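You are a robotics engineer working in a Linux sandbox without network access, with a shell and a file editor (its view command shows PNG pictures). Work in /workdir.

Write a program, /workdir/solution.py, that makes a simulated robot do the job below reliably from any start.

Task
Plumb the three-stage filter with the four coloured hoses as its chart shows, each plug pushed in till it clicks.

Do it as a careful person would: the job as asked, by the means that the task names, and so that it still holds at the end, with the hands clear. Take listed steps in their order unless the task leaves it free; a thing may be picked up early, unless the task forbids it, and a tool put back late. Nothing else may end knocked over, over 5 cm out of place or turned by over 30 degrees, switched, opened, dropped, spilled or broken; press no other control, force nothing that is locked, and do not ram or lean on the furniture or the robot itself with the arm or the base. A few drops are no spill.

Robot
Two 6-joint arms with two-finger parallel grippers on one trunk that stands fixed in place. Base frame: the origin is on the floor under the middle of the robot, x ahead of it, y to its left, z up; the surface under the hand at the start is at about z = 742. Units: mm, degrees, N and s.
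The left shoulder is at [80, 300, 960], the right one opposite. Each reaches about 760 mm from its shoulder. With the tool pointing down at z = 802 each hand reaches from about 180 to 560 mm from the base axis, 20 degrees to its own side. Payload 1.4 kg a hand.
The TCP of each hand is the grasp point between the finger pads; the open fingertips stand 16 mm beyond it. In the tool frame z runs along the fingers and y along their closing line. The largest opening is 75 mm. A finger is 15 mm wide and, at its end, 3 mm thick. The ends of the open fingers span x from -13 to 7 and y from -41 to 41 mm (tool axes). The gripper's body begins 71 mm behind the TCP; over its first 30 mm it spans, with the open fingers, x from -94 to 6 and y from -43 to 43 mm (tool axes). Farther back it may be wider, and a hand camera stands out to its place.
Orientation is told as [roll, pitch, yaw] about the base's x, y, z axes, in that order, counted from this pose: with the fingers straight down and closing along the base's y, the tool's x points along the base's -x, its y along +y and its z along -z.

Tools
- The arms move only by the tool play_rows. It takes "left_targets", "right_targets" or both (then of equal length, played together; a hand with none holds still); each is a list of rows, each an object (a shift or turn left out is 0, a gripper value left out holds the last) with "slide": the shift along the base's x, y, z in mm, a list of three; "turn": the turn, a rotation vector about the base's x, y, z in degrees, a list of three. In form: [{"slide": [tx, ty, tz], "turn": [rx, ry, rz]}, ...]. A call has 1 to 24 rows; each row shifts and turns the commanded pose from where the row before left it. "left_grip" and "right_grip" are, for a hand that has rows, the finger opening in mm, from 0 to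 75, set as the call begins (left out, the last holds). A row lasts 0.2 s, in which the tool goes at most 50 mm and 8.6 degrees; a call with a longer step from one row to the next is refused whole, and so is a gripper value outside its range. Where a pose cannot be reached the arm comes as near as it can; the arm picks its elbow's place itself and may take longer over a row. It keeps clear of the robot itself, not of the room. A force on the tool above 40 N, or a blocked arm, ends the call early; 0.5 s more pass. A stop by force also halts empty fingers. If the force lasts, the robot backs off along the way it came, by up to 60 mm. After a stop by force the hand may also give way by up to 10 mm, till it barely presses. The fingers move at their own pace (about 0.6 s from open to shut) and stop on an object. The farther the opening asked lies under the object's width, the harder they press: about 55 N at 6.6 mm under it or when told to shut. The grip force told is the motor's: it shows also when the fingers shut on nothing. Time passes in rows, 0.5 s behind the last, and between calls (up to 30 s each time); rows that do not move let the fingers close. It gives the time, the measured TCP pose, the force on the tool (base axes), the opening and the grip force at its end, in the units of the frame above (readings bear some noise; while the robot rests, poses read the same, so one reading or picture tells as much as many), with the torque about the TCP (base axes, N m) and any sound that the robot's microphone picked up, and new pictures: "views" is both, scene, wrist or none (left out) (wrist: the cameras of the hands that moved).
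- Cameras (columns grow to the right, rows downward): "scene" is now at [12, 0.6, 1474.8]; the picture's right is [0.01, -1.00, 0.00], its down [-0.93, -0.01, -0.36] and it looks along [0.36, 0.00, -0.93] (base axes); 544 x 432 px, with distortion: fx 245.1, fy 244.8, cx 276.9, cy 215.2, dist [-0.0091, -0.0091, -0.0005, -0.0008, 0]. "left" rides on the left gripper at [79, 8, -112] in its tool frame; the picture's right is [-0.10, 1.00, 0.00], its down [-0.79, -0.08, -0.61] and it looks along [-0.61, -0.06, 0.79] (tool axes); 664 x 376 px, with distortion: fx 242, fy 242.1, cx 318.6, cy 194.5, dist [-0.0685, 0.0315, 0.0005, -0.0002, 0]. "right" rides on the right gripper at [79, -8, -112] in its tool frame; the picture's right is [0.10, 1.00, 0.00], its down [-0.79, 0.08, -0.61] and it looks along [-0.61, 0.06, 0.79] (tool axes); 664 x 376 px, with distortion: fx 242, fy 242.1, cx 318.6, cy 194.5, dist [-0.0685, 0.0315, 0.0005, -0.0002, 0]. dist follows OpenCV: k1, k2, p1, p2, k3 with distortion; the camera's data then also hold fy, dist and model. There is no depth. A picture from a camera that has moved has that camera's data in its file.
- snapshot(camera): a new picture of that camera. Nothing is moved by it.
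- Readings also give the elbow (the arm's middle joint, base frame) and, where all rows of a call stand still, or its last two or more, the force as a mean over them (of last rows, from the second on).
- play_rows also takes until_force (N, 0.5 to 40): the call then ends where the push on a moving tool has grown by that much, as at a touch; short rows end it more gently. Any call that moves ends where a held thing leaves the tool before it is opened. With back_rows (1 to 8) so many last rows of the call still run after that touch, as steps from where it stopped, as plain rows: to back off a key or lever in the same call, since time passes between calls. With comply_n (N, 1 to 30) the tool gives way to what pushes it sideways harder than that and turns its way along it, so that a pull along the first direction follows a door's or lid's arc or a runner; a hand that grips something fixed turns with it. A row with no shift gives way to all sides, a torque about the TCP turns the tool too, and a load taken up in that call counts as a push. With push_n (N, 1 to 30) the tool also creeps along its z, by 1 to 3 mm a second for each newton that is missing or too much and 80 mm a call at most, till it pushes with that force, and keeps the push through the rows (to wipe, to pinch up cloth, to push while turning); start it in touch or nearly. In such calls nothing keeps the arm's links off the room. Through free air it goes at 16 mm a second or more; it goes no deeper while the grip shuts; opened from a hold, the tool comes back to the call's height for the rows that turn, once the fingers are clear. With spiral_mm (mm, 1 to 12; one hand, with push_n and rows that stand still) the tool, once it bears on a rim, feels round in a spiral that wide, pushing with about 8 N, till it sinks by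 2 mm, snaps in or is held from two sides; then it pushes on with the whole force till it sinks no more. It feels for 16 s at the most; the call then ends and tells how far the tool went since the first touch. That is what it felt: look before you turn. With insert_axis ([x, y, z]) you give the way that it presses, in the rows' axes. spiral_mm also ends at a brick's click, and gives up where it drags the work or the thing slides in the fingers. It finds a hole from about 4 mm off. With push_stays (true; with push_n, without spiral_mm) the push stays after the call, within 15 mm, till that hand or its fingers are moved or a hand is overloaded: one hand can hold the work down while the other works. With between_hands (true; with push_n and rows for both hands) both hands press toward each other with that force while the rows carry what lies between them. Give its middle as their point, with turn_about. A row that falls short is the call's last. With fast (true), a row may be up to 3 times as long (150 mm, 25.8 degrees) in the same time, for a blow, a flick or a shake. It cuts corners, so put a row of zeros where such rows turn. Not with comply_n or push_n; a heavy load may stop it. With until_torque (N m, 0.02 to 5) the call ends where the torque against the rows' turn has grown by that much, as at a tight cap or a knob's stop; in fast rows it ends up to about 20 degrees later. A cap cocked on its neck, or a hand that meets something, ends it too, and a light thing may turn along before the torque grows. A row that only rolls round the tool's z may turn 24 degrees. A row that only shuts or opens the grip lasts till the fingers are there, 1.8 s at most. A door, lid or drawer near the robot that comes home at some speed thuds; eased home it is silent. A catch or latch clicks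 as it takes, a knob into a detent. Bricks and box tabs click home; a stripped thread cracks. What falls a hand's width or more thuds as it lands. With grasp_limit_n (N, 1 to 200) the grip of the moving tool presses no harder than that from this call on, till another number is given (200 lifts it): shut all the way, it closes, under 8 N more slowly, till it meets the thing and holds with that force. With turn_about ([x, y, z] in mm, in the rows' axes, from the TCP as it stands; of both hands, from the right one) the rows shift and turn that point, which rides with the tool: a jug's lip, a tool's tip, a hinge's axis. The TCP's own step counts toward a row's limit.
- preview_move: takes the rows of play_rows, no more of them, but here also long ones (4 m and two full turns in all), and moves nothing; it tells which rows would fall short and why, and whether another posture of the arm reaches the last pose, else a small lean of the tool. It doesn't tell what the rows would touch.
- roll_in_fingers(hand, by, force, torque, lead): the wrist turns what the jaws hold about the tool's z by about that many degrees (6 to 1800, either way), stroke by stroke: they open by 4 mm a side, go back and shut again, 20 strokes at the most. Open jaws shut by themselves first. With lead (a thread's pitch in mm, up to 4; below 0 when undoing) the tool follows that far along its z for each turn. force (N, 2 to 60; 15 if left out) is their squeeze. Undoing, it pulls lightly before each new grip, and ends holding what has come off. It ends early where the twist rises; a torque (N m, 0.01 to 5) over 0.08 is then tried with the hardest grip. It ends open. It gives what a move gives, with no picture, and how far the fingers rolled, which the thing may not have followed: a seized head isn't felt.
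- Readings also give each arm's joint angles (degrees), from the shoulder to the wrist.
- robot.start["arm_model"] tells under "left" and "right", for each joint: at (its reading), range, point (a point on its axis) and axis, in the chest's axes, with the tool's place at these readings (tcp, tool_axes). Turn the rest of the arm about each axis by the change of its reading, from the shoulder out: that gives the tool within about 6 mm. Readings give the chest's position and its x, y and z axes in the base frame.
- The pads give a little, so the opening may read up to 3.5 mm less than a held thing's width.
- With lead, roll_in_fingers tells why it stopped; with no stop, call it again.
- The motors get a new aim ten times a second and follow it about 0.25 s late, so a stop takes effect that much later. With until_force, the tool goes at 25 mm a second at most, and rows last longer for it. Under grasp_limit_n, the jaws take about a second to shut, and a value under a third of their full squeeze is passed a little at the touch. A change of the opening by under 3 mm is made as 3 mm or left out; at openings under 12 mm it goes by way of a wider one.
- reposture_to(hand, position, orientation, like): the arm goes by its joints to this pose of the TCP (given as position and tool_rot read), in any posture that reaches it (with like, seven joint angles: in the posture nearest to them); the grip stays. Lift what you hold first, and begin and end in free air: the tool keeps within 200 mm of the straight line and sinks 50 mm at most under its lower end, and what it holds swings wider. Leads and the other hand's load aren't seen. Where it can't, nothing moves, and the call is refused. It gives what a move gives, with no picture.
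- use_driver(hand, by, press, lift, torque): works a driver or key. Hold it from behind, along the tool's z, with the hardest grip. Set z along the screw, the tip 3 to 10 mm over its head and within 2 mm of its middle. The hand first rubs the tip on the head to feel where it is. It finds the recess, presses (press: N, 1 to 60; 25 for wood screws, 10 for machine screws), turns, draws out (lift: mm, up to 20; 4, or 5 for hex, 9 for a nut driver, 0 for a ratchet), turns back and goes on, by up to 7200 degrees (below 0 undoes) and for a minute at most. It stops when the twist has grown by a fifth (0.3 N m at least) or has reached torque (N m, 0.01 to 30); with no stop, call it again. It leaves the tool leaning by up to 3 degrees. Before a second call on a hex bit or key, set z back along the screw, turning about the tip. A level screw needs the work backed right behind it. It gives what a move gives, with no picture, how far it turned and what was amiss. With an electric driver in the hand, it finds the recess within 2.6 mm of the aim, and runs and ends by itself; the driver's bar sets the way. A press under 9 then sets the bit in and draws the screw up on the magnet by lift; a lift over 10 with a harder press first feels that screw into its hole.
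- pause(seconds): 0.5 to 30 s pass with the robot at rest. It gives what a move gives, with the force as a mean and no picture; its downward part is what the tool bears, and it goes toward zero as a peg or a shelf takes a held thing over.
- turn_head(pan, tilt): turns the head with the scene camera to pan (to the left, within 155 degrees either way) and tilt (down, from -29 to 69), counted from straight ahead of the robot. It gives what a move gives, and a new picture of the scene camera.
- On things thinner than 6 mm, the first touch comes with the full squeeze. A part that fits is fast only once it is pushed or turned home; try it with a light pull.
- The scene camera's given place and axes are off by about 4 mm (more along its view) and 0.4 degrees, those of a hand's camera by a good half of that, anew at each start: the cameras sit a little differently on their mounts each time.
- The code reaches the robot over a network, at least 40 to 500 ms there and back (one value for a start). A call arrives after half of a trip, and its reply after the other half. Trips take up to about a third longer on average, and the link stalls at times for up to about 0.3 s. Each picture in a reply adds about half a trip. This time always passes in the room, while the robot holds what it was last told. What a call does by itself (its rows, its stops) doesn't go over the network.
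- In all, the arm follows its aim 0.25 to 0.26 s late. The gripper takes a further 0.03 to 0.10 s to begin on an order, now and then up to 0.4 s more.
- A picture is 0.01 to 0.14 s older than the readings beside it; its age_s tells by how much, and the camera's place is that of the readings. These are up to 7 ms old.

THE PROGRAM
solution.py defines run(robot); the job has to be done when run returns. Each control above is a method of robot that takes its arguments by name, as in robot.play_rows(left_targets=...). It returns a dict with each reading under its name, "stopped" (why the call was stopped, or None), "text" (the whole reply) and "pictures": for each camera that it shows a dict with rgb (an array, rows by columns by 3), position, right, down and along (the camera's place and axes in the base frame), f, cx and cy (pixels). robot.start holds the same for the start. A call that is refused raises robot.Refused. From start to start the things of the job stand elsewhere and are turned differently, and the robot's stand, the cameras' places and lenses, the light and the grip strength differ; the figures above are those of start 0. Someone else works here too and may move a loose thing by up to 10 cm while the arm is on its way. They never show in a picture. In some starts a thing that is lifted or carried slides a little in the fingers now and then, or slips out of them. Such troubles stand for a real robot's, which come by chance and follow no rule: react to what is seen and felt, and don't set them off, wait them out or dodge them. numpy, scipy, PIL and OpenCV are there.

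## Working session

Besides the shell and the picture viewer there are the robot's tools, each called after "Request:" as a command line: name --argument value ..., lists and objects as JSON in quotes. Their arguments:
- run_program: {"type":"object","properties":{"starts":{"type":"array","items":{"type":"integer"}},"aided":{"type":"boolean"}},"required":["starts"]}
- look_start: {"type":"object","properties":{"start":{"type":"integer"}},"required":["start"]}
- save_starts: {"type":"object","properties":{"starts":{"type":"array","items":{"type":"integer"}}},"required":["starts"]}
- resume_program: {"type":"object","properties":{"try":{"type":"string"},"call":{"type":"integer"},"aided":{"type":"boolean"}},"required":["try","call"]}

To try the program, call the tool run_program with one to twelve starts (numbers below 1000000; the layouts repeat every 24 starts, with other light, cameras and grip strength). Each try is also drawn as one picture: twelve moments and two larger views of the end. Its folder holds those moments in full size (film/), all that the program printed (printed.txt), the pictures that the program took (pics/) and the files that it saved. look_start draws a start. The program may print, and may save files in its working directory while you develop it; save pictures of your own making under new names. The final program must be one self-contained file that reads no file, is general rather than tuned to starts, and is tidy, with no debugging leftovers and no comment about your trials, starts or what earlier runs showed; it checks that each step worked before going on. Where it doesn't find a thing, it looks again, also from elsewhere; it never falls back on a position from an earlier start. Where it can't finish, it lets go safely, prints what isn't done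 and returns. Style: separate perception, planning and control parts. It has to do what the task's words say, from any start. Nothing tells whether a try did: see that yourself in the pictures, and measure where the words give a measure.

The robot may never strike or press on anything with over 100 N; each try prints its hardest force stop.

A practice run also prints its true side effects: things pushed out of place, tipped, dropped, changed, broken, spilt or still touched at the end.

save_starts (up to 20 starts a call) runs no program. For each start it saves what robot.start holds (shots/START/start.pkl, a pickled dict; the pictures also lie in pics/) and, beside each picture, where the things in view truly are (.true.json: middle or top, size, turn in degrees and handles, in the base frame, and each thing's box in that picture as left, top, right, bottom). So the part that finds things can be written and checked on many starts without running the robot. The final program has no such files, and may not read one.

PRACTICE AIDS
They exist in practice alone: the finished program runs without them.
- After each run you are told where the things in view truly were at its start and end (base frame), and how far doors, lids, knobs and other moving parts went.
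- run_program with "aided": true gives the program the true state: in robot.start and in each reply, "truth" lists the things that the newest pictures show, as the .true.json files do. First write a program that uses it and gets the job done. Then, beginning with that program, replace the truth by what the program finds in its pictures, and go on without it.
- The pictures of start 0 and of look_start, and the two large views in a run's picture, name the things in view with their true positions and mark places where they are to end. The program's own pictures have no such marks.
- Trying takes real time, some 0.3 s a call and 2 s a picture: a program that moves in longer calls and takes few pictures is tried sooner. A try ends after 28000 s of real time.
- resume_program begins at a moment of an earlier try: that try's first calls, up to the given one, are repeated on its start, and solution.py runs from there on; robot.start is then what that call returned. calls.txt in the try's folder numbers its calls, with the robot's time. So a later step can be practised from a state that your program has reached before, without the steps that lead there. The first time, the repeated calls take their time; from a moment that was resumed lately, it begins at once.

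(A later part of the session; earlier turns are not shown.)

```bash
cd /workdir; cp -r src keep/src_03; python grips.py runs/017_start*; for s in 9 0 8 11 12 19; do echo == $s; grep -nE "force|blocked|thud|SHORT|depths" runs/017_start$s/log.txt | cut -c1-260; done
```

```text
runs/017_start0
l x -55 yaw  19 rise  -4 L35 R  0 first -12.3/ 0.8/L34 gap 14.5
l x -97 yaw   4 rise  -0 L20 R  0 first -12.4/ 2.9/L20 gap 14.5
r x -52 yaw -35 rise   2 L35 R  0 first -12.3/ 5.1/L37 gap 14.2
l x -73 yaw -24 rise   1 L35 R  0 first -13.2/ 1.5/L38 gap 14.5 touched -13.9/ 3.1/L33 17 22* IN 6 True
r x -60 yaw -35 rise -26 L35 R-20 first -11.9/ 0.4/L34 gap 14.5 touched -11.4/-0.4/L35 17 22* IN 7 True
l x -81 yaw -20 rise   0 L42 R 10 first  -7.8/11.1/L44 gap 14.5 touched  -0.5/ 9.1/L45 17 22* IN 5 True
l x -72 yaw  39 rise -30 L35 R 20 first -11.5/ 0.4/L33 gap 14.5 touched -11.6/ 0.1/L33 17 22* IN 4 True
l x -56 yaw -20 rise   1 L35 R  0 first -10.8/ 2.7/L34 gap 14.5 touched -12.0/ 2.7/L34 17 22* IN 3 True
l x -74 yaw  44 rise -25 L35 R 20 first -12.0/ 0.5/L37 gap 14.5 touched -12.4/ 0.7/L35 17 22* IN 2 True
l x -85 yaw -24 rise  -1 L35 R  0 first -10.7/ 3.4/L34 gap 14.5 touched  -8.1/ 2.5/L33 17 22* IN 1 True
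l x -82 yaw  48 rise -25 L28 R  0 first -12.1/ 1.4/L28 gap 14.5 touched -18.2/ 5.7/L23 17 22 26 28.5* IN 0 True
runs/017_start11
l x -99 yaw  45 rise  -3 L35 R  0 first -12.3/-0.0/L37 gap 14.6
l x-104 yaw -21 rise   1 L35 R  0 first -12.3/ 0.6/L33 gap 14.5
r x -97 yaw -25 rise   2 L35 R  0 first -12.1/ 3.1/L35 gap 14.6
l x -58 yaw -12 rise   2 L35 R  0 first -12.0/ 0.7/L34 gap 14.5 touched -13.4/ 1.0/L34 17 22 26 28.5* IN 3 True
l x -68 yaw  39 rise -24 L35 R 20 first  -9.5/ 0.9/L39 gap 14.6 touched -10.5/ 1.3/L35 17 22 26 28.5 31* IN 2 True
l x -94 yaw   4 rise  -2 L35 R  0 first -12.1/ 2.0/L37 gap 14.5 touched -10.8/ 1.7/L33 17 22 26 28.5* IN 1 True
l x -75 yaw  43 rise -26 L35 R 10 first -12.4/ 0.2/L33 gap 14.5 touched -13.2/-0.0/L33 17 22* IN 0 True
r x-105 yaw -36 rise   2 L35 R  0 first -12.5/ 0.9/L34 gap 14.5 touched -13.9/ 1.8/L31 17 22* IN 4 True
r x -63 yaw -38 rise -24 L42 R-20 first -11.7/ 3.2/L42 gap 14.5 touched -13.0/ 3.0/L40 17 22* IN 5 True
r x-118 yaw  16 rise   2 L35 R  0 first -11.5/ 3.7/L34 gap 14.3 touched -15.5/ 6.8/L28 17 22 26* IN 6 True
r x -75 yaw -47 rise -22 L28 R-10 first -10.6/ 0.3/L31 gap 14.3 touched -17.2/ 5.7/L18 17 22 26 28.5* IN 7 True
runs/017_start12
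r x-124 yaw -34 rise   3 L35 R  0 first -11.1/ 2.5/L36 gap 14.3
l x -60 yaw  11 rise   1 L35 R  0 first -10.8/ 2.8/L36 gap 14.3
r x-117 yaw  22 rise   2 L35 R  0 first -11.7/ 5.0/L39 gap 14.3
l x-109 yaw -12 rise   4 L35 R  0 first -12.2/ 2.7/L35 gap 14.3 touched -11.7/ 2.8/L33 17 22 26 28.5* IN 6 True
r x -71 yaw -44 rise -24 L28 R  0 first -11.5/ 0.3/L30 gap 14.3 touched -10.4/-1.6/L29 17 22* IN 7 True
l x-111 yaw -13 rise   4 L35 R 10 first -11.5/ 4.1/L41 gap 14.3 touched -13.8/ 5.2/L36 17 22 26 28.5* IN 5 True
l x -79 yaw  43 rise -28 L35 R 20 first -11.5/ 1.5/L35 gap 14.3 touched -10.4/ 1.2/L32 17 22 26 28.5 31 34 IN 4 False 17 22 26* PRESSED 4 True
l x -96 yaw  -5 rise   4 L35 R  0 first -11.4/ 2.5/L37 gap 14.3 touched -11.1/ 2.8/L35 17 22 26 28.5* IN 3 True
l x -68 yaw  39 rise -25 L35 R 20 first -12.0/ 0.5/L38 gap 14.7 touched -13.2/ 0.9/L35 17 22 26 28.5 31 34 IN 2 False 17 22* PRESSED 2 True
l x-104 yaw  -9 rise  -2 L35 R  0 first -12.0/ 4.4/L36 gap 14.3 touched  -7.3/ 2.5/L34 17 22 26* IN 1 True
l x -70 yaw  38 rise -27 L35 R 10 first -11.8/-1.1/L37 gap 14.3 touched -17.0/ 0.8/L32 17 22* IN 0 True
runs/017_start19
l x -77 yaw  55 rise   3 L10 R 20 first -12.1/ 5.4/L10 gap 13.9
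r x -59 yaw -17 rise   2 L35 R  0 first -12.7/ 3.0/L34 gap 14.9
r x-109 yaw  -7 rise   3 L35 R  0 first -11.0/ 4.9/L36 gap 14.9
r x -49 yaw  -8 rise   3 L35 R  0 first -11.6/ 3.4/L36 gap 14.9
r x-110 yaw -11 rise   4 L35 R  0 first  -9.6/ 3.3/L37 gap 14.9 touched -10.8/ 4.2/L33 17 22 26 28.5 31* IN 3 True
r x -69 yaw  39 rise -25 L35 R 20 first -11.9/ 0.6/L39 gap 14.8 touched -12.3/ 0.6/L36 17 22 26* IN 2 True
r x -95 yaw  -6 rise   2 L35 R-10 first -11.7/ 5.2/L37 gap 14.8 touched -11.3/ 4.9/L36 17 22 26* IN 4 True
r x -74 yaw -42 rise -27 L35 R-20 first -11.3/-0.7/L34 gap 15.1 touched -12.0/-1.3/L34 17 22* IN 5 True
r x -84 yaw -12 rise   3 L35 R  0 first -11.8/ 5.7/L36 gap 14.9 touched  -4.5/ 2.6/L38 17 22 26* IN 6 True
r x -73 yaw -43 rise -25 L35 R-10 first -11.3/-0.1/L37 gap 14.9 touched -12.4/-0.4/L36 17 22* IN 7 True
l x -94 yaw   4 rise   2 L35 R  0 first -12.6/-0.1/L36 gap 14.9 touched  -9.1/-1.2/L33 17 22 26 28.5* IN 1 True
l x -78 yaw  42 rise -30 L35 R 10 first -11.5/-0.5/L37 gap 14.8 touched -14.2/-0.0/L35 17 22* IN 0 True
runs/017_start8
l x -52 yaw  18 rise  -0 L35 R  0 !! a finger came down on something.
l x -52 yaw  18 rise  -0 L35 R  0 !! a finger came down on something.
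l x -52 yaw  18 rise  -1 L35 R  0 !! a finger came down on something.
l x -52 yaw  18 rise   0 L35 R  0 !! a finger came down on something.
l x-100 yaw -54 rise   1 L35 R  0 !! a finger came down on something.
r x -57 yaw  -1 rise   2 L35 R  0 first  -9.9/ 3.3/L36 gap 14.9
l x-128 yaw -43 rise   1 L35 R  0 first -13.4/ 1.9/L33 gap 14.6
r x-113 yaw -14 rise  -2 L35 R  0 first -11.8/ 5.8/L35 gap 14.3
r x -66 yaw -33 rise   3 L35 R  0 first -19.1/ 7.3/L29 gap 14.3
r x -96 yaw   8 rise   2 L35 R  0 first -11.6/ 5.3/L35 gap 14.6 touched  -5.9/ 2.5/L37 17 22 26 28.5* IN 7 True
r x -81 yaw  44 rise -28 L35 R 10 first -11.7/ 0.3/L37 gap 14.6 touched -18.0/ 3.3/L32 17 22 26* IN 6 True
l x-105 yaw -13 rise   1 L35 R  0 first -10.6/ 3.9/L36 gap 14.9 touched  -8.5/ 2.9/L34 17 22 26 28.5 31* IN 5 True
l x -68 yaw  40 rise -24 L35 R 20 first -11.2/ 2.1/L34 gap 14.9 touched -10.4/ 1.5/L33 17 22 26 28.5 31 34* IN 4 True
l x-128 yaw -21 rise   1 L35 R  0 first -12.3/ 3.1/L36 gap 14.3 touched -12.7/ 3.8/L33 17 22 26 28.5* IN 3 True
l x -63 yaw  36 rise -25 L42 R 20 first -12.1/ 0.9/L44 gap 14.6 touched -12.6/ 1.5/L40 17 22 26 28.5 31 34* IN 2 True
l x -91 yaw  -0 rise  -2 L35 R  0 first -11.6/ 4.3/L35 gap 14.3 touched  -9.4/ 3.5/L33 17 22 26* IN 1 True
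l x -69 yaw  38 rise -28 L35 R 10 first -10.6/ 1.2/L35 gap 14.6 touched -13.0/ 2.7/L31 17 22 26 28.5* IN 0 True
runs/017_start9
l x-171 yaw  54 rise  -3 L35 R  0 first -12.3/ 2.0/L36 gap 14.4
l x -53 yaw  -5 rise  -1 L35 R  0 first -11.6/ 3.4/L35 gap 14.4
r x -91 yaw -27 rise   3 L35 R  0 first -12.4/ 0.6/L36 gap 14.4
r x-130 yaw -27 rise   4 L35 R-10 first -11.1/ 4.0/L39 gap 14.7 touched  -9.6/ 3.7/L37 17 22* IN 6 True
r x -74 yaw -43 rise -28 L35 R  0 first -11.4/ 0.7/L36 gap 14.4 touched -15.4/ 1.7/L33 17 22 26* IN 7 True
r x-103 yaw  -8 rise   3 L35 R 10 first  -9.8/ 4.5/L37 gap 14.6 touched -10.8/ 4.7/L34 17 22* IN 5 True
l x -76 yaw  37 rise -32 L42 R 20 first -12.2/ 0.3/L40 gap 14.6 touched -12.3/ 0.7/L37 17 22 26 28.5 31 34* IN 4 True
l x-104 yaw  -2 rise   2 L35 R  0 first -11.8/ 4.5/L35 gap 15.0 touched -10.3/ 4.1/L34 17 22 26 28.5 31* IN 3 True
l x -71 yaw  41 rise -25 L35 R 20 first -11.7/-1.3/L36 gap 14.6 touched -12.2/-1.4/L35 17 22 26 28.5* IN 2 True
l x-114 yaw -19 rise  -0 L35 R  0 first -11.1/ 3.8/L36 gap 15.0 touched  -9.8/ 3.7/L32 17 22 26* IN 1 True
l x -71 yaw  42 rise -26 L35 R 10 first -13.0/ 0.2/L34 gap 14.4 touched -15.2/ 0.5/L33 17 22 26* IN 0 True
== 9
408:233 362.2 l 22 [442.6, 32.5, 884.5] [-2.7, -35.6, 1.7] F [-2.0, -0.8, -3.7] gap 14.7 56.6 stopped in row 10 (left hand): the arm was blocked; the commanded pose is now the measured one  
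410:234 364.6 l 24 [447.6, 32.5, 883.2] [-3.5, -36.4, 2.7] F [-1.7, -0.3, -2.1] gap 14.9 57.0 stopped in row 10 (left hand): the force on the tool passed its limit at 40 N (the readings are from after the stop); the commanded pose is now the measured one snap 
484:276 427.8 l 20 [445.9, 77.3, 887.0] [-2.0, -35.2, 1.9] F [-0.3, -0.2, -3.1] gap 15.0 57.0 stopped in row 9 (left hand): the arm was blocked; the commanded pose is now the measured one  
486:277 430.2 l 23 [449.6, 77.1, 886.3] [-2.2, -36.0, 2.2] F [-0.4, -0.6, -3.6] gap 15.0 57.3 stopped in row 9 (left hand): the arm was blocked; the commanded pose is now the measured one snap 
545:310 479.7 l 20 [442.8, 139.4, 881.9] [-1.4, -35.6, 1.3] F [-0.2, -0.3, -3.6] gap 14.6 57.0 stopped in row 12 (left hand): the arm was blocked; the commanded pose is now the measured one  
547:311 482.1 l 22 [448.3, 139.5, 880.2] [-1.6, -36.6, 1.9] F [-0.4, -0.7, -2.3] gap 14.7 57.4 stopped in row 10 (left hand): the arm was blocked; the commanded pose is now the measured one snap 
617:349 539.7 l 20 [450.6, 184.6, 886.0] [-0.8, -33.9, 1.1] F [-1.1, -0.3, -3.8] gap 14.6 56.7 stopped in row 9 (left hand): the arm was blocked; the commanded pose is now the measured one snap 
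678:382 588.2 l 20 [444.9, 249.7, 881.1] [-0.4, -37.3, 0.4] F [-0.1, -0.8, -2.5] gap 14.7 56.9 stopped in row 9 (left hand): the arm was blocked; the commanded pose is now the measured one snap 
691:    depths {0: [13.3], 1: [13.4], 2: [13.2, 13.6], 3: [13.1, 12.6], 4: [14.1, 13.7], 5: [13.6, 14.0], 6: [12.8], 7: [14.4]}
== 0
432:245 346.3 l 1 [349.6, 192.6, 768.1] [-3.1, -39.2, -18.7] F [1.0, -0.9, -0.4] gap 14.5 55.0 stopped in row 1 (left hand): the force on the tool passed its limit at 40 N (the readings are from after the stop); the commanded pose is now the measured one  
677:381 560.7 l 20 [390.3, 298.8, 888.6] [-2.1, -32.9, 0.6] F [0.4, 0.1, -3.1] gap 14.5 54.6 stopped in row 7 (left hand): the arm was blocked; the commanded pose is now the measured one  
679:382 562.9 l 22 [394.7, 299.3, 889.6] [-2.5, -33.8, 0.8] F [1.1, 0.1, -3.7] gap 14.5 55.0 stopped in row 9 (left hand): the arm was blocked; the commanded pose is now the measured one snap 
691:    depths {0: [14.1], 1: [13.4], 2: [13.9, 13.5], 3: [12.8, 13.3], 4: [13.8, 13.9], 5: [13.6, 14.1], 6: [12.9], 7: [14.1]}
== 8
12:9 13.9 r 19 [291.5, 89.9, 920.7] [2.3, 3.5, 0.1] F [0.2, 1.1, -0.3] gap 75.0 0.0   SHORT right hand out of reach, approached as far as the arm can: row 1 (row 1: joint 4 at its end (1 is at the shoulder); short by 5.0 mm and 0.0 degrees)
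13:10 16.9 l 18 [293.6, 206.7, 950.0] [0.3, -21.1, 17.3] F [-2.0, 1.8, -2.0] gap 75.0 0.1   SHORT left hand out of reach, approached as far as the arm can: row 11 (row 11: the arm would meet the other arm; short by 15.0 mm and 1.0 degrees)
17:12 18.8 l 5 [293.5, 206.5, 950.0] [0.2, -21.1, 17.3] F [-2.3, 1.7, -1.9] gap 75.0 0.2   SHORT left hand out of reach, approached as far as the arm can: row 2 (row 2: the arm would meet the other arm; short by 30.0 mm and 5.0 degrees)
24:14 20.8 l 7 [294.3, 206.3, 949.8] [0.6, -21.1, 17.2] F [-1.2, 1.7, -1.3] gap 28.8 0.1   SHORT left hand out of reach, approached as far as the arm can: row 2 (row 2: the arm would meet the other arm; short by 30.0 mm and 2.0 degrees)
25:15 21.7 l 8 [294.4, 206.3, 949.8] [0.5, -21.1, 17.2] F [-1.1, 0.1, -1.3] gap 28.8 0.1   SHORT left hand out of reach, approached as far as the arm can: row 1 (row 1: the arm would meet the other arm; short by 28.0 mm and 2.0 degrees)
26:16 22.7 l 19 [294.4, 206.2, 949.8] [0.5, -21.1, 17.2] F [-1.2, 1.3, -1.4] gap 28.8 0.2   SHORT left hand out of reach, approached as far as the arm can: row 1 (row 1: the arm would meet the other arm; short by 14.0 mm and 1.0 degrees)
32:18 24.3 l 19 [294.4, 206.2, 949.8] [0.5, -21.1, 17.2] F [-0.6, 0.3, -0.4] gap 28.8 0.0   SHORT left hand out of reach, approached as far as the arm can: row 1 (row 1: the arm would meet the other arm; short by 14.0 mm and 1.0 degrees)
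38:20 25.9 l 19 [294.4, 206.2, 949.9] [0.5, -21.1, 17.2] F [-0.6, 2.0, -0.4] gap 28.8 0.1   SHORT left hand out of reach, approached as far as the arm can: row 1 (row 1: the arm would meet the other arm; short by 14.0 mm and 1.0 degrees)
44:22 27.4 l 24 [294.5, 206.2, 949.9] [0.5, -21.1, 17.2] F [-0.2, 0.7, -0.9] gap 28.8 0.0   SHORT left hand out of reach, approached as far as the arm can: row 1 (row 1: the arm would meet the other arm; short by 5.0 mm and 0.0 degrees)
45:23 28.4 l 24 [294.5, 206.1, 949.9] [0.5, -21.1, 17.2] F [-1.0, 1.1, -0.3] gap 28.8 0.1   SHORT left hand out of reach, approached as far as the arm can: row 1 (row 1: the arm would meet the other arm; short by 4.0 mm and 0.0 degrees)
46:24 29.4 l 7 [294.5, 206.1, 950.0] [0.5, -21.1, 17.2] F [-0.7, 0.1, -0.1] gap 28.8 0.0   SHORT left hand out of reach, approached as far as the arm can: row 1 (row 1: the arm would meet the other arm; short by 5.0 mm and 0.0 degrees)
52:27 36.4 l 13 [288.8, 226.0, 937.8] [4.9, -1.0, 9.2] F [-1.8, 1.0, -1.9] gap 75.0 0.0   SHORT left hand out of reach, approached as far as the arm can: row 10 (row 10: the arm would meet the other arm; short by 6.0 mm and 1.0 degrees)
54:29 38.0 l 10 [289.0, 225.2, 938.0] [4.9, -1.0, 9.3] F [-1.6, 0.8, -0.9] gap 75.0 0.1   SHORT left hand out of reach, approached as far as the arm can: row 2 (row 2: the arm would meet the other arm; short by 31.0 mm and 1.0 degrees)
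57:31 39.6 l 9 [289.0, 225.2, 938.0] [4.9, -1.0, 9.3] F [-0.8, 1.1, -0.2] gap 75.0 0.0   SHORT left hand out of reach, approached as far as the arm can: row 2 (row 2: the arm would meet the other arm; short by 33.0 mm and 2.0 degrees)
61:33 41.6 l 6 [289.1, 225.2, 938.1] [4.9, -1.0, 9.3] F [-1.7, 1.0, 0.2] gap 75.0 0.1   SHORT left hand out of reach, approached as far as the arm can: row 2 (row 2: the arm would meet the other arm; short by 31.0 mm and 4.0 degrees)
68:35 44.0 l 7 [288.8, 224.5, 937.8] [5.0, -0.8, 9.4] F [0.1, 1.4, -0.7] gap 29.4 0.0   SHORT left hand out of reach, approached as far as the arm can: row 2 (row 2: the arm would meet the other arm; short by 33.0 mm and 5.0 degrees)
69:36 45.0 l 9 [288.9, 224.6, 937.8] [5.0, -0.8, 9.5] F [-0.6, 0.3, -0.3] gap 29.4 0.1   SHORT left hand out of reach, approached as far as the arm can: row 1 (row 1: the arm would meet the other arm; short by 25.0 mm and 3.0 degrees)
70:37 46.0 l 20 [288.9, 224.5, 937.8] [5.0, -0.8, 9.5] F [-1.1, 0.5, -0.2] gap 29.4 0.1   SHORT left hand out of reach, approached as far as the arm can: row 1 (row 1: the arm would meet the other arm; short by 13.0 mm and 2.0 degrees)
76:39 47.6 l 20 [289.0, 224.5, 937.9] [5.0, -0.9, 9.5] F [-1.3, 1.2, -0.6] gap 29.4 0.0   SHORT left hand out of reach, approached as far as the arm can: row 1 (row 1: the arm would meet the other arm; short by 13.0 mm and 2.0 degrees)
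82:41 49.2 l 20 [289.0, 224.5, 937.9] [5.0, -0.9, 9.5] F [-0.9, 0.4, -0.5] gap 29.4 0.1   SHORT left hand out of reach, approached as far as the arm can: row 1 (row 1: the arm would meet the other arm; short by 13.0 mm and 2.0 degrees)
88:43 50.8 l 24 [289.0, 224.5, 937.9] [5.0, -0.9, 9.5] F [-2.0, 1.0, -0.4] gap 29.4 0.1   SHORT left hand out of reach, approached as far as the arm can: row 1 (row 1: the arm would meet the other arm; short by 5.0 mm and 1.0 degrees)
89:44 51.7 l 24 [289.0, 224.5, 937.9] [5.0, -0.9, 9.4] F [-1.5, 1.3, -0.6] gap 29.4 0.1   SHORT left hand out of reach, approached as far as the arm can: row 1 (row 1: the arm would meet the other arm; short by 5.0 mm and 1.0 degrees)
90:45 52.7 l 9 [289.0, 224.5, 937.9] [5.0, -0.9, 9.4] F [-0.7, 0.4, 0.2] gap 29.4 0.0   SHORT left hand out of reach, approached as far as the arm can: row 1 (row 1: the arm would meet the other arm; short by 5.0 mm and 1.0 degrees)
96:48 59.1 l 13 [285.4, 224.4, 941.6] [4.4, -0.8, 9.2] F [-2.6, 1.5, 0.7] gap 75.0 0.0   SHORT left hand out of reach, approached as far as the arm can: row 10 (row 10: the arm would meet the other arm; short by 9.0 mm and 1.0 degrees)
< truncated lines 121-128 >
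...T left hand out of reach, approached as far as the arm can: row 1 (row 1: the arm would meet the other arm; short by 14.0 mm and 2.0 degrees)
132:64 73.0 l 24 [286.7, 223.3, 942.1] [4.5, -0.4, 9.1] F [-1.9, 0.8, -0.7] gap 29.1 0.1   SHORT left hand out of reach, approached as far as the arm can: row 1 (row 1: the arm would meet the other arm; short by 5.0 mm and 1.0 degrees)
133:65 74.0 l 24 [286.7, 223.3, 942.1] [4.5, -0.4, 9.1] F [-1.1, 0.6, 0.0] gap 29.1 0.1   SHORT left hand out of reach, approached as far as the arm can: row 1 (row 1: the arm would meet the other arm; short by 5.0 mm and 1.0 degrees)
134:66 74.9 l 9 [286.7, 223.3, 942.1] [4.5, -0.4, 9.1] F [-0.5, 1.2, -0.4] gap 29.1 0.2   SHORT left hand out of reach, approached as far as the arm can: row 1 (row 1: the arm would meet the other arm; short by 5.0 mm and 1.0 degrees)
140:69 81.1 l 13 [285.9, 223.7, 939.7] [4.0, -0.6, 9.0] F [-2.5, 1.9, -1.0] gap 74.7 0.0   SHORT left hand out of reach, approached as far as the arm can: row 10 (row 10: the arm would meet the other arm; short by 7.0 mm and 1.0 degrees)
142:71 82.7 l 10 [286.0, 223.5, 939.7] [4.0, -0.7, 8.9] F [-2.5, 0.2, -0.3] gap 74.7 0.0   SHORT left hand out of reach, approached as far as the arm can: row 2 (row 2: the arm would meet the other arm; short by 31.0 mm and 2.0 degrees)
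145:73 84.4 l 9 [286.1, 223.5, 939.7] [4.0, -0.7, 8.9] F [-1.3, 1.2, -0.1] gap 74.7 0.0   SHORT left hand out of reach, approached as far as the arm can: row 2 (row 2: the arm would meet the other arm; short by 34.0 mm and 2.0 degrees)
149:75 86.4 l 6 [286.1, 223.5, 939.7] [4.0, -0.7, 8.9] F [-1.4, 0.9, -0.9] gap 74.7 0.0   SHORT left hand out of reach, approached as far as the arm can: row 2 (row 2: the arm would meet the other arm; short by 30.0 mm and 4.0 degrees)
156:77 88.6 l 7 [286.4, 222.9, 939.6] [4.1, -0.5, 9.1] F [-0.6, 0.9, -0.3] gap 28.5 0.1   SHORT left hand out of reach, approached as far as the arm can: row 2 (row 2: the arm would meet the other arm; short by 33.0 mm and 5.0 degrees)
157:78 89.5 l 9 [286.4, 222.9, 939.6] [4.1, -0.5, 9.1] F [-0.5, 0.7, 0.6] gap 28.5 0.0   SHORT left hand out of reach, approached as far as the arm can: row 1 (row 1: the arm would meet the other arm; short by 25.0 mm and 3.0 degrees)
158:79 90.5 l 20 [286.5, 222.9, 939.7] [4.1, -0.5, 9.1] F [-1.1, 0.9, 0.4] gap 28.5 0.0   SHORT left hand out of reach, approached as far as the arm can: row 1 (row 1: the arm would meet the other arm; short by 13.0 mm and 2.0 degrees)
164:81 92.1 l 20 [286.5, 222.9, 939.7] [4.1, -0.5, 9.1] F [-0.2, 0.4, -0.9] gap 28.5 0.0   SHORT left hand out of reach, approached as far as the arm can: row 1 (row 1: the arm would meet the other arm; short by 13.0 mm and 2.0 degrees)
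170:83 93.6 l 20 [286.5, 222.8, 939.7] [4.1, -0.5, 9.1] F [-1.0, 0.5, -0.8] gap 28.5 0.0   SHORT left hand out of reach, approached as far as the arm can: row 1 (row 1: the arm would meet the other arm; short by 13.0 mm and 2.0 degrees)
176:85 95.3 l 24 [286.5, 222.8, 939.7] [4.1, -0.5, 9.1] F [0.0, 1.0, -0.8] gap 28.5 0.0   SHORT left hand out of reach, approached as far as the arm can: row 1 (row 1: the arm would meet the other arm; short by 5.0 mm and 1.0 degrees)
177:86 96.2 l 24 [286.5, 222.8, 939.7] [4.1, -0.5, 9.1] F [0.1, 0.5, -0.5] gap 28.5 0.2   SHORT left hand out of reach, approached as far as the arm can: row 1 (row 1: the arm would meet the other arm; short by 5.0 mm and 1.0 degrees)
178:87 97.2 l 9 [286.5, 222.8, 939.7] [4.1, -0.5, 9.1] F [-0.3, 0.7, -0.6] gap 28.5 0.0   SHORT left hand out of reach, approached as far as the arm can: row 1 (row 1: the arm would meet the other arm; short by 5.0 mm and 1.0 degrees)
184:90 103.8 l 13 [287.0, 223.2, 938.1] [4.1, -0.2, 8.7] F [-2.0, 0.3, -0.5] gap 75.0 0.1   SHORT left hand out of reach, approached as far as the arm can: row 11 (row 11: the arm would meet the other arm; short by 34.0 mm and 4.0 degrees)
186:92 105.4 l 9 [287.0, 223.2, 938.1] [4.1, -0.2, 8.7] F [-1.0, 1.0, -0.6] gap 75.0 0.1   SHORT left hand out of reach, approached as far as the arm can: row 2 (row 2: the arm would meet the other arm; short by 35.0 mm and 2.0 degrees)
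190:94 107.2 l 9 [287.1, 223.1, 938.1] [4.1, -0.2, 8.7] F [-1.5, 1.3, -0.1] gap 75.0 0.1   SHORT left hand out of reach, approached as far as the arm can: row 2 (row 2: the arm would meet the other arm; short by 33.0 mm and 2.0 degrees)
197:96 109.4 l 10 [287.5, 222.8, 938.2] [4.2, -0.1, 8.6] F [-1.7, 0.8, -0.3] gap 35.0 0.1   SHORT left hand out of reach, approached as far as the arm can: row 2 (row 2: the arm would meet the other arm; short by 27.0 mm and 8.0 degrees)
198:97 110.4 l 10 [287.5, 222.8, 938.2] [4.2, -0.1, 8.6] F [-0.7, 0.7, 0.0] gap 35.0 0.0   SHORT left hand out of reach, approached as far as the arm can: row 1 (row 1: the arm would meet the other arm; short by 29.0 mm and 7.0 degrees)
199:98 111.3 l 23 [287.6, 222.8, 938.2] [4.2, -0.1, 8.6] F [-1.6, 1.2, -0.8] gap 35.0 0.0   SHORT left hand out of reach, approached as far as the arm can: row 1 (row 1: the arm would meet the other arm; short by 13.0 mm and 4.0 degrees)
205:100 113.2 l 23 [287.6, 222.7, 938.2] [4.2, -0.1, 8.6] F [-2.0, 0.2, 0.1] gap 35.0 0.0   SHORT left hand out of reach, approached as far as the arm can: row 1 (row 1: the arm would meet the other arm; short by 13.0 mm and 4.0 degrees)
211:102 115.1 l 23 [287.6, 222.7, 938.2] [4.2, -0.1, 8.6] F [-0.6, 1.0, 0.1] gap 35.0 0.0   SHORT left hand out of reach, approached as far as the arm can: row 1 (row 1: the arm would meet the other arm; short by 14.0 mm and 4.0 degrees)
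217:104 116.9 l 24 [287.7, 222.7, 938.3] [4.2, -0.1, 8.6] F [-1.2, 1.2, 0.0] gap 35.0 0.1   SHORT left hand out of reach, approached as far as the arm can: row 1 (row 1: the arm would meet the other arm; short by 5.0 mm and 1.0 degrees)
218:105 117.9 l 24 [287.7, 222.7, 938.3] [4.2, -0.1, 8.6] F [-1.6, 0.3, -0.1] gap 35.0 0.1   SHORT left hand out of reach, approached as far as the arm can: row 1 (row 1: the arm would meet the other arm; short by 5.0 mm and 1.0 degrees)
219:106 118.8 l 17 [287.7, 222.6, 938.3] [4.2, -0.1, 8.6] F [-1.8, 0.0, -1.2] gap 35.0 0.2   SHORT left hand out of reach, approached as far as the arm can: row 1 (row 1: the arm would meet the other arm; short by 5.0 mm and 1.0 degrees)
222:107 120.4 l 5 [287.8, 222.5, 938.3] [4.2, -0.1, 8.6] F [-1.4, 0.4, -0.3] gap 75.0 0.0   SHORT left hand out of reach, approached as far as the arm can: row 2 (row 2: the arm would meet the other arm; short by 32.0 mm and 6.0 degrees)
225:    depths {0: [0.0], 1: []}
229:111 127.0 l 13 [285.4, 223.8, 938.7] [4.4, -0.6, 9.0] F [-2.5, 1.4, -0.6] gap 75.0 0.1   SHORT left hand out of reach, approached as far as the arm can: row 10 (row 10: the arm would meet the other arm; short by 7.0 mm and 1.0 degrees)
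231:113 128.6 l 10 [285.4, 223.6, 938.7] [4.4, -0.6, 8.9] F [-1.8, 1.5, -0.8] gap 75.0 0.1   SHORT left hand out of reach, approached as far as the arm can: row 2 (row 2: the arm would meet the other arm; short by 30.0 mm and 2.0 degrees)
461:250 377.3 r 20 [453.1, -177.3, 886.7] [4.5, -37.6, -3.3] F [-0.7, 1.1, -4.4] gap 14.6 56.3 stopped in row 9 (right hand): the arm was blocked; the commanded pose is now the measured one  
463:251 379.9 r 22 [455.2, -176.8, 886.9] [4.4, -38.2, -3.6] F [-0.3, -0.1, -2.4] gap 14.6 56.2 stopped in row 9 (right hand): the arm was blocked; the commanded pose is now the measured one snap 
604:329 514.5 l 20 [457.0, -67.5, 881.1] [2.7, -27.2, -2.0] F [-6.2, 5.2, -3.6] gap 14.9 56.1 stopped in row 8 (left hand): the force on the tool passed its limit at 40 N (the readings are from after the stop); the commanded pose is now the measured one  
606:330 517.4 l 23 [461.3, -67.5, 880.3] [1.8, -28.2, -0.9] F [-5.6, 6.4, -3.4] gap 14.9 55.8 stopped in row 11 (left hand): the arm was blocked; the commanded pose is now the measured one snap 
667:363 580.0 l 22 [454.0, -6.5, 878.5] [2.8, -26.8, -2.2] F [-4.8, 3.7, -3.6] gap 14.9 56.1 stopped in row 9 (left hand): the arm was blocked; the commanded pose is now the measured one  
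669:364 582.7 l 24 [457.8, -6.8, 877.4] [2.0, -28.0, -1.0] F [-4.5, 2.4, -3.1] gap 14.9 55.6 stopped in row 10 (left hand): the force on the tool passed its limit at 40 N (the readings are from after the stop); the commanded pose is now the measured one snap 
813:443 722.7 l 20 [449.3, 97.3, 874.0] [3.4, -36.7, -2.5] F [-1.5, 0.7, -2.7] gap 14.6 56.3 stopped in row 9 (left hand): the arm was blocked; the commanded pose is now the measured one  
815:444 725.3 l 23 [451.9, 97.0, 873.3] [3.4, -37.5, -2.0] F [1.7, -1.1, -3.9] gap 14.6 56.2 stopped in row 10 (left hand): the arm was blocked; the commanded pose is now the measured one  
817:445 727.9 l 24 [454.0, 97.2, 873.0] [2.6, -37.5, -1.4] F [-0.7, 0.6, -3.8] gap 14.6 55.8 stopped in row 10 (left hand): the arm was blocked; the commanded pose is now the measured one snap 
898:490 806.9 l 20 [456.3, 140.4, 875.3] [2.2, -30.9, -1.2] F [-0.6, 0.6, -2.2] gap 14.3 55.7 stopped in row 9 (left hand): the arm was blocked; the commanded pose is now the measured one snap 
963:525 864.2 l 20 [448.3, 203.0, 874.4] [2.2, -27.3, -2.0] F [0.0, -1.2, -4.1] gap 14.6 55.5 stopped in row 8 (left hand): the arm was blocked; the commanded pose is now the measured one  
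965:526 866.7 l 22 [452.6, 202.3, 873.4] [2.9, -28.2, -1.9] F [1.1, -0.1, -3.7] gap 14.3 56.3 stopped in row 9 (left hand): the arm was blocked; the commanded pose is now the measured one snap 
978:    depths {0: [14.2], 1: [13.5], 2: [14.0, 13.6], 3: [13.1, 13.4], 4: [13.5, 14.0], 5: [13.2, 13.5], 6: [13.7], 7: [13.9]}
== 11
56:34 64.5 l 6 [292.5, -66.7, 927.4] [0.3, 4.6, -2.2] F [-6.0, 7.5, -1.7] gap 75.0 0.1   SHORT left hand out of reach, approached as far as the arm can: row 6 (row 6: joint 4 at its end (1 is at the shoulder); short by 22.0 mm and 0.0 degrees)
283:163 324.3 l 20 [449.6, 94.1, 882.5] [0.6, -34.2, -3.0] F [-0.9, -0.7, -3.3] gap 14.6 56.0 stopped in row 9 (left hand): the arm was blocked; the commanded pose is now the measured one  
285:164 327.0 l 23 [453.0, 93.8, 882.1] [0.2, -34.9, -2.3] F [-0.8, 0.2, -5.2] gap 14.6 55.5 stopped in row 9 (left hand): the arm was blocked; the commanded pose is now the measured one snap 
363:209 418.4 l 20 [447.7, 137.9, 883.9] [0.6, -28.7, -2.6] F [-1.1, -0.2, -3.1] gap 14.5 56.0 stopped in row 8 (left hand): the arm was blocked; the commanded pose is now the measured one  
365:210 421.2 l 22 [455.5, 137.7, 881.9] [0.5, -30.6, -2.0] F [0.0, -0.3, -4.3] gap 14.5 55.9 stopped in row 9 (left hand): the arm was blocked; the commanded pose is now the measured one snap 
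616:350 692.5 r 20 [447.8, -121.2, 884.1] [-1.1, -26.4, -0.6] F [-1.8, -0.6, -2.5] gap 14.3 56.5 stopped in row 9 (right hand): the arm was blocked; the commanded pose is now the measured one snap 
684:386 763.2 r 20 [443.9, -183.8, 884.6] [-1.0, -15.3, 0.5] F [-1.4, -0.2, -2.7] gap 13.9 55.8 stopped in row 8 (right hand): the arm was blocked; the commanded pose is now the measured one  
686:387 765.8 r 22 [446.5, -183.7, 883.6] [-0.8, -16.4, 0.1] F [-0.9, -0.8, -4.0] gap 14.1 56.2 stopped in row 9 (right hand): the arm was blocked; the commanded pose is now the measured one snap 
700:    depths {0: [13.0], 1: [13.1], 2: [13.4, 12.9], 3: [13.9], 4: [13.6, 13.3], 5: [12.7, 13.2], 6: [12.9], 7: [14.0]}
== 12
394:225 418.8 l 20 [449.5, 93.4, 877.7] [3.0, -24.8, -2.6] F [-2.8, 1.1, -2.5] gap 15.0 55.7 stopped in row 9 (left hand): the arm was blocked; the commanded pose is now the measured one  
396:226 421.4 l 22 [450.4, 93.2, 877.1] [2.8, -25.5, -2.2] F [-3.3, 1.4, -3.2] gap 15.0 56.2 stopped in row 9 (left hand): the arm was blocked; the commanded pose is now the measured one  
398:227 424.0 l 23 [450.8, 93.1, 876.9] [2.7, -25.6, -2.0] F [-3.9, 1.5, -2.3] gap 15.0 55.5 stopped in row 9 (left hand): the arm was blocked; the commanded pose is now the measured one  
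400:228 426.6 l 24 [451.4, 93.2, 877.1] [2.8, -25.6, -2.0] F [-7.7, 2.5, -5.2] gap 15.0 55.7 stopped in row 9 (left hand): the arm was blocked; the commanded pose is now the measured one  
487:279 523.4 l 20 [449.3, 137.1, 877.0] [3.1, -29.2, -3.2] F [-1.3, 0.8, -2.5] gap 14.3 56.1 stopped in row 8 (left hand): the arm was blocked; the commanded pose is now the measured one  
489:280 526.1 l 22 [455.4, 136.5, 875.6] [2.2, -30.3, -1.8] F [-2.3, 1.3, -6.2] gap 14.3 56.2 stopped in row 9 (left hand): the arm was blocked; the commanded pose is now the measured one snap 
556:315 586.4 l 20 [446.0, 196.9, 875.2] [2.7, -28.3, -2.7] F [-1.5, -0.1, -2.7] gap 14.7 56.0 stopped in row 8 (left hand): the arm was blocked; the commanded pose is now the measured one  
558:316 588.9 l 22 [447.6, 196.1, 874.8] [2.9, -28.9, -2.4] F [-5.6, 1.2, -6.7] gap 14.7 56.3 stopped in row 9 (left hand): the arm was blocked; the commanded pose is now the measured one  
560:317 591.4 l 23 [448.0, 196.2, 874.6] [3.0, -29.3, -2.1] F [-0.3, -0.4, -3.3] gap 14.7 56.3 stopped in row 9 (left hand): the arm was blocked; the commanded pose is now the measured one  
562:318 593.9 l 24 [448.1, 196.2, 874.7] [2.9, -29.4, -2.0] F [0.1, -0.3, -4.8] gap 14.7 56.4 stopped in row 9 (left hand): the arm was blocked; the commanded pose is now the measured one  
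652:368 686.4 l 20 [457.1, 239.4, 873.5] [2.3, -30.0, -2.4] F [1.7, -0.7, -4.5] gap 14.3 56.1 stopped in row 7 (left hand): the arm was blocked; the commanded pose is now the measured one snap 
731:    depths {0: [12.9], 1: [], 2: [11.8, 12.2], 3: [12.4], 4: [14.1, 13.9], 5: [13.3, 13.5], 6: [13.9], 7: [14.5]}
== 19
37:21 32.8 l 24 [371.2, -99.4, 973.9] [-9.3, -13.5, 16.9] F [-5.5, 5.9, -3.9] gap 13.9 51.2   SHORT left hand out of reach, approached as far as the arm can: row 8 (row 8: joint 4 at its end (1 is at the shoulder); short by 5.0 mm and 1.0 degrees)
168:103 163.9 r 1 [372.8, -296.0, 776.3] [1.9, -39.8, -1.0] F [-0.8, 0.6, 0.2] gap 32.0 0.0   SHORT right hand out of reach, approached as far as the arm can: row 1 (row 1: the arm can't take that pose from this posture; short by 0.0 mm and 3.0 degre
239:144 227.5 r 20 [443.6, -68.0, 884.1] [2.6, -32.9, -0.8] F [-1.2, 1.5, -3.0] gap 14.9 51.3 stopped in row 9 (right hand): the arm was blocked; the commanded pose is now the measured one  
241:145 229.8 r 23 [447.8, -67.9, 883.8] [2.9, -33.8, -1.3] F [-2.4, 0.0, -4.0] gap 14.9 51.3 stopped in row 9 (right hand): the arm was blocked; the commanded pose is now the measured one snap 
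548:318 484.2 r 20 [453.4, -217.3, 881.4] [1.9, -38.4, -1.0] F [0.4, 0.1, -2.9] gap 14.9 50.8 stopped in row 9 (right hand): the arm was blocked; the commanded pose is now the measured one snap 
771:    depths {0: [13.6], 1: [12.9], 2: [13.4], 3: [14.0], 4: [14.0, 13.3], 5: [13.7, 14.2], 6: [13.2], 7: [14.1]}
```

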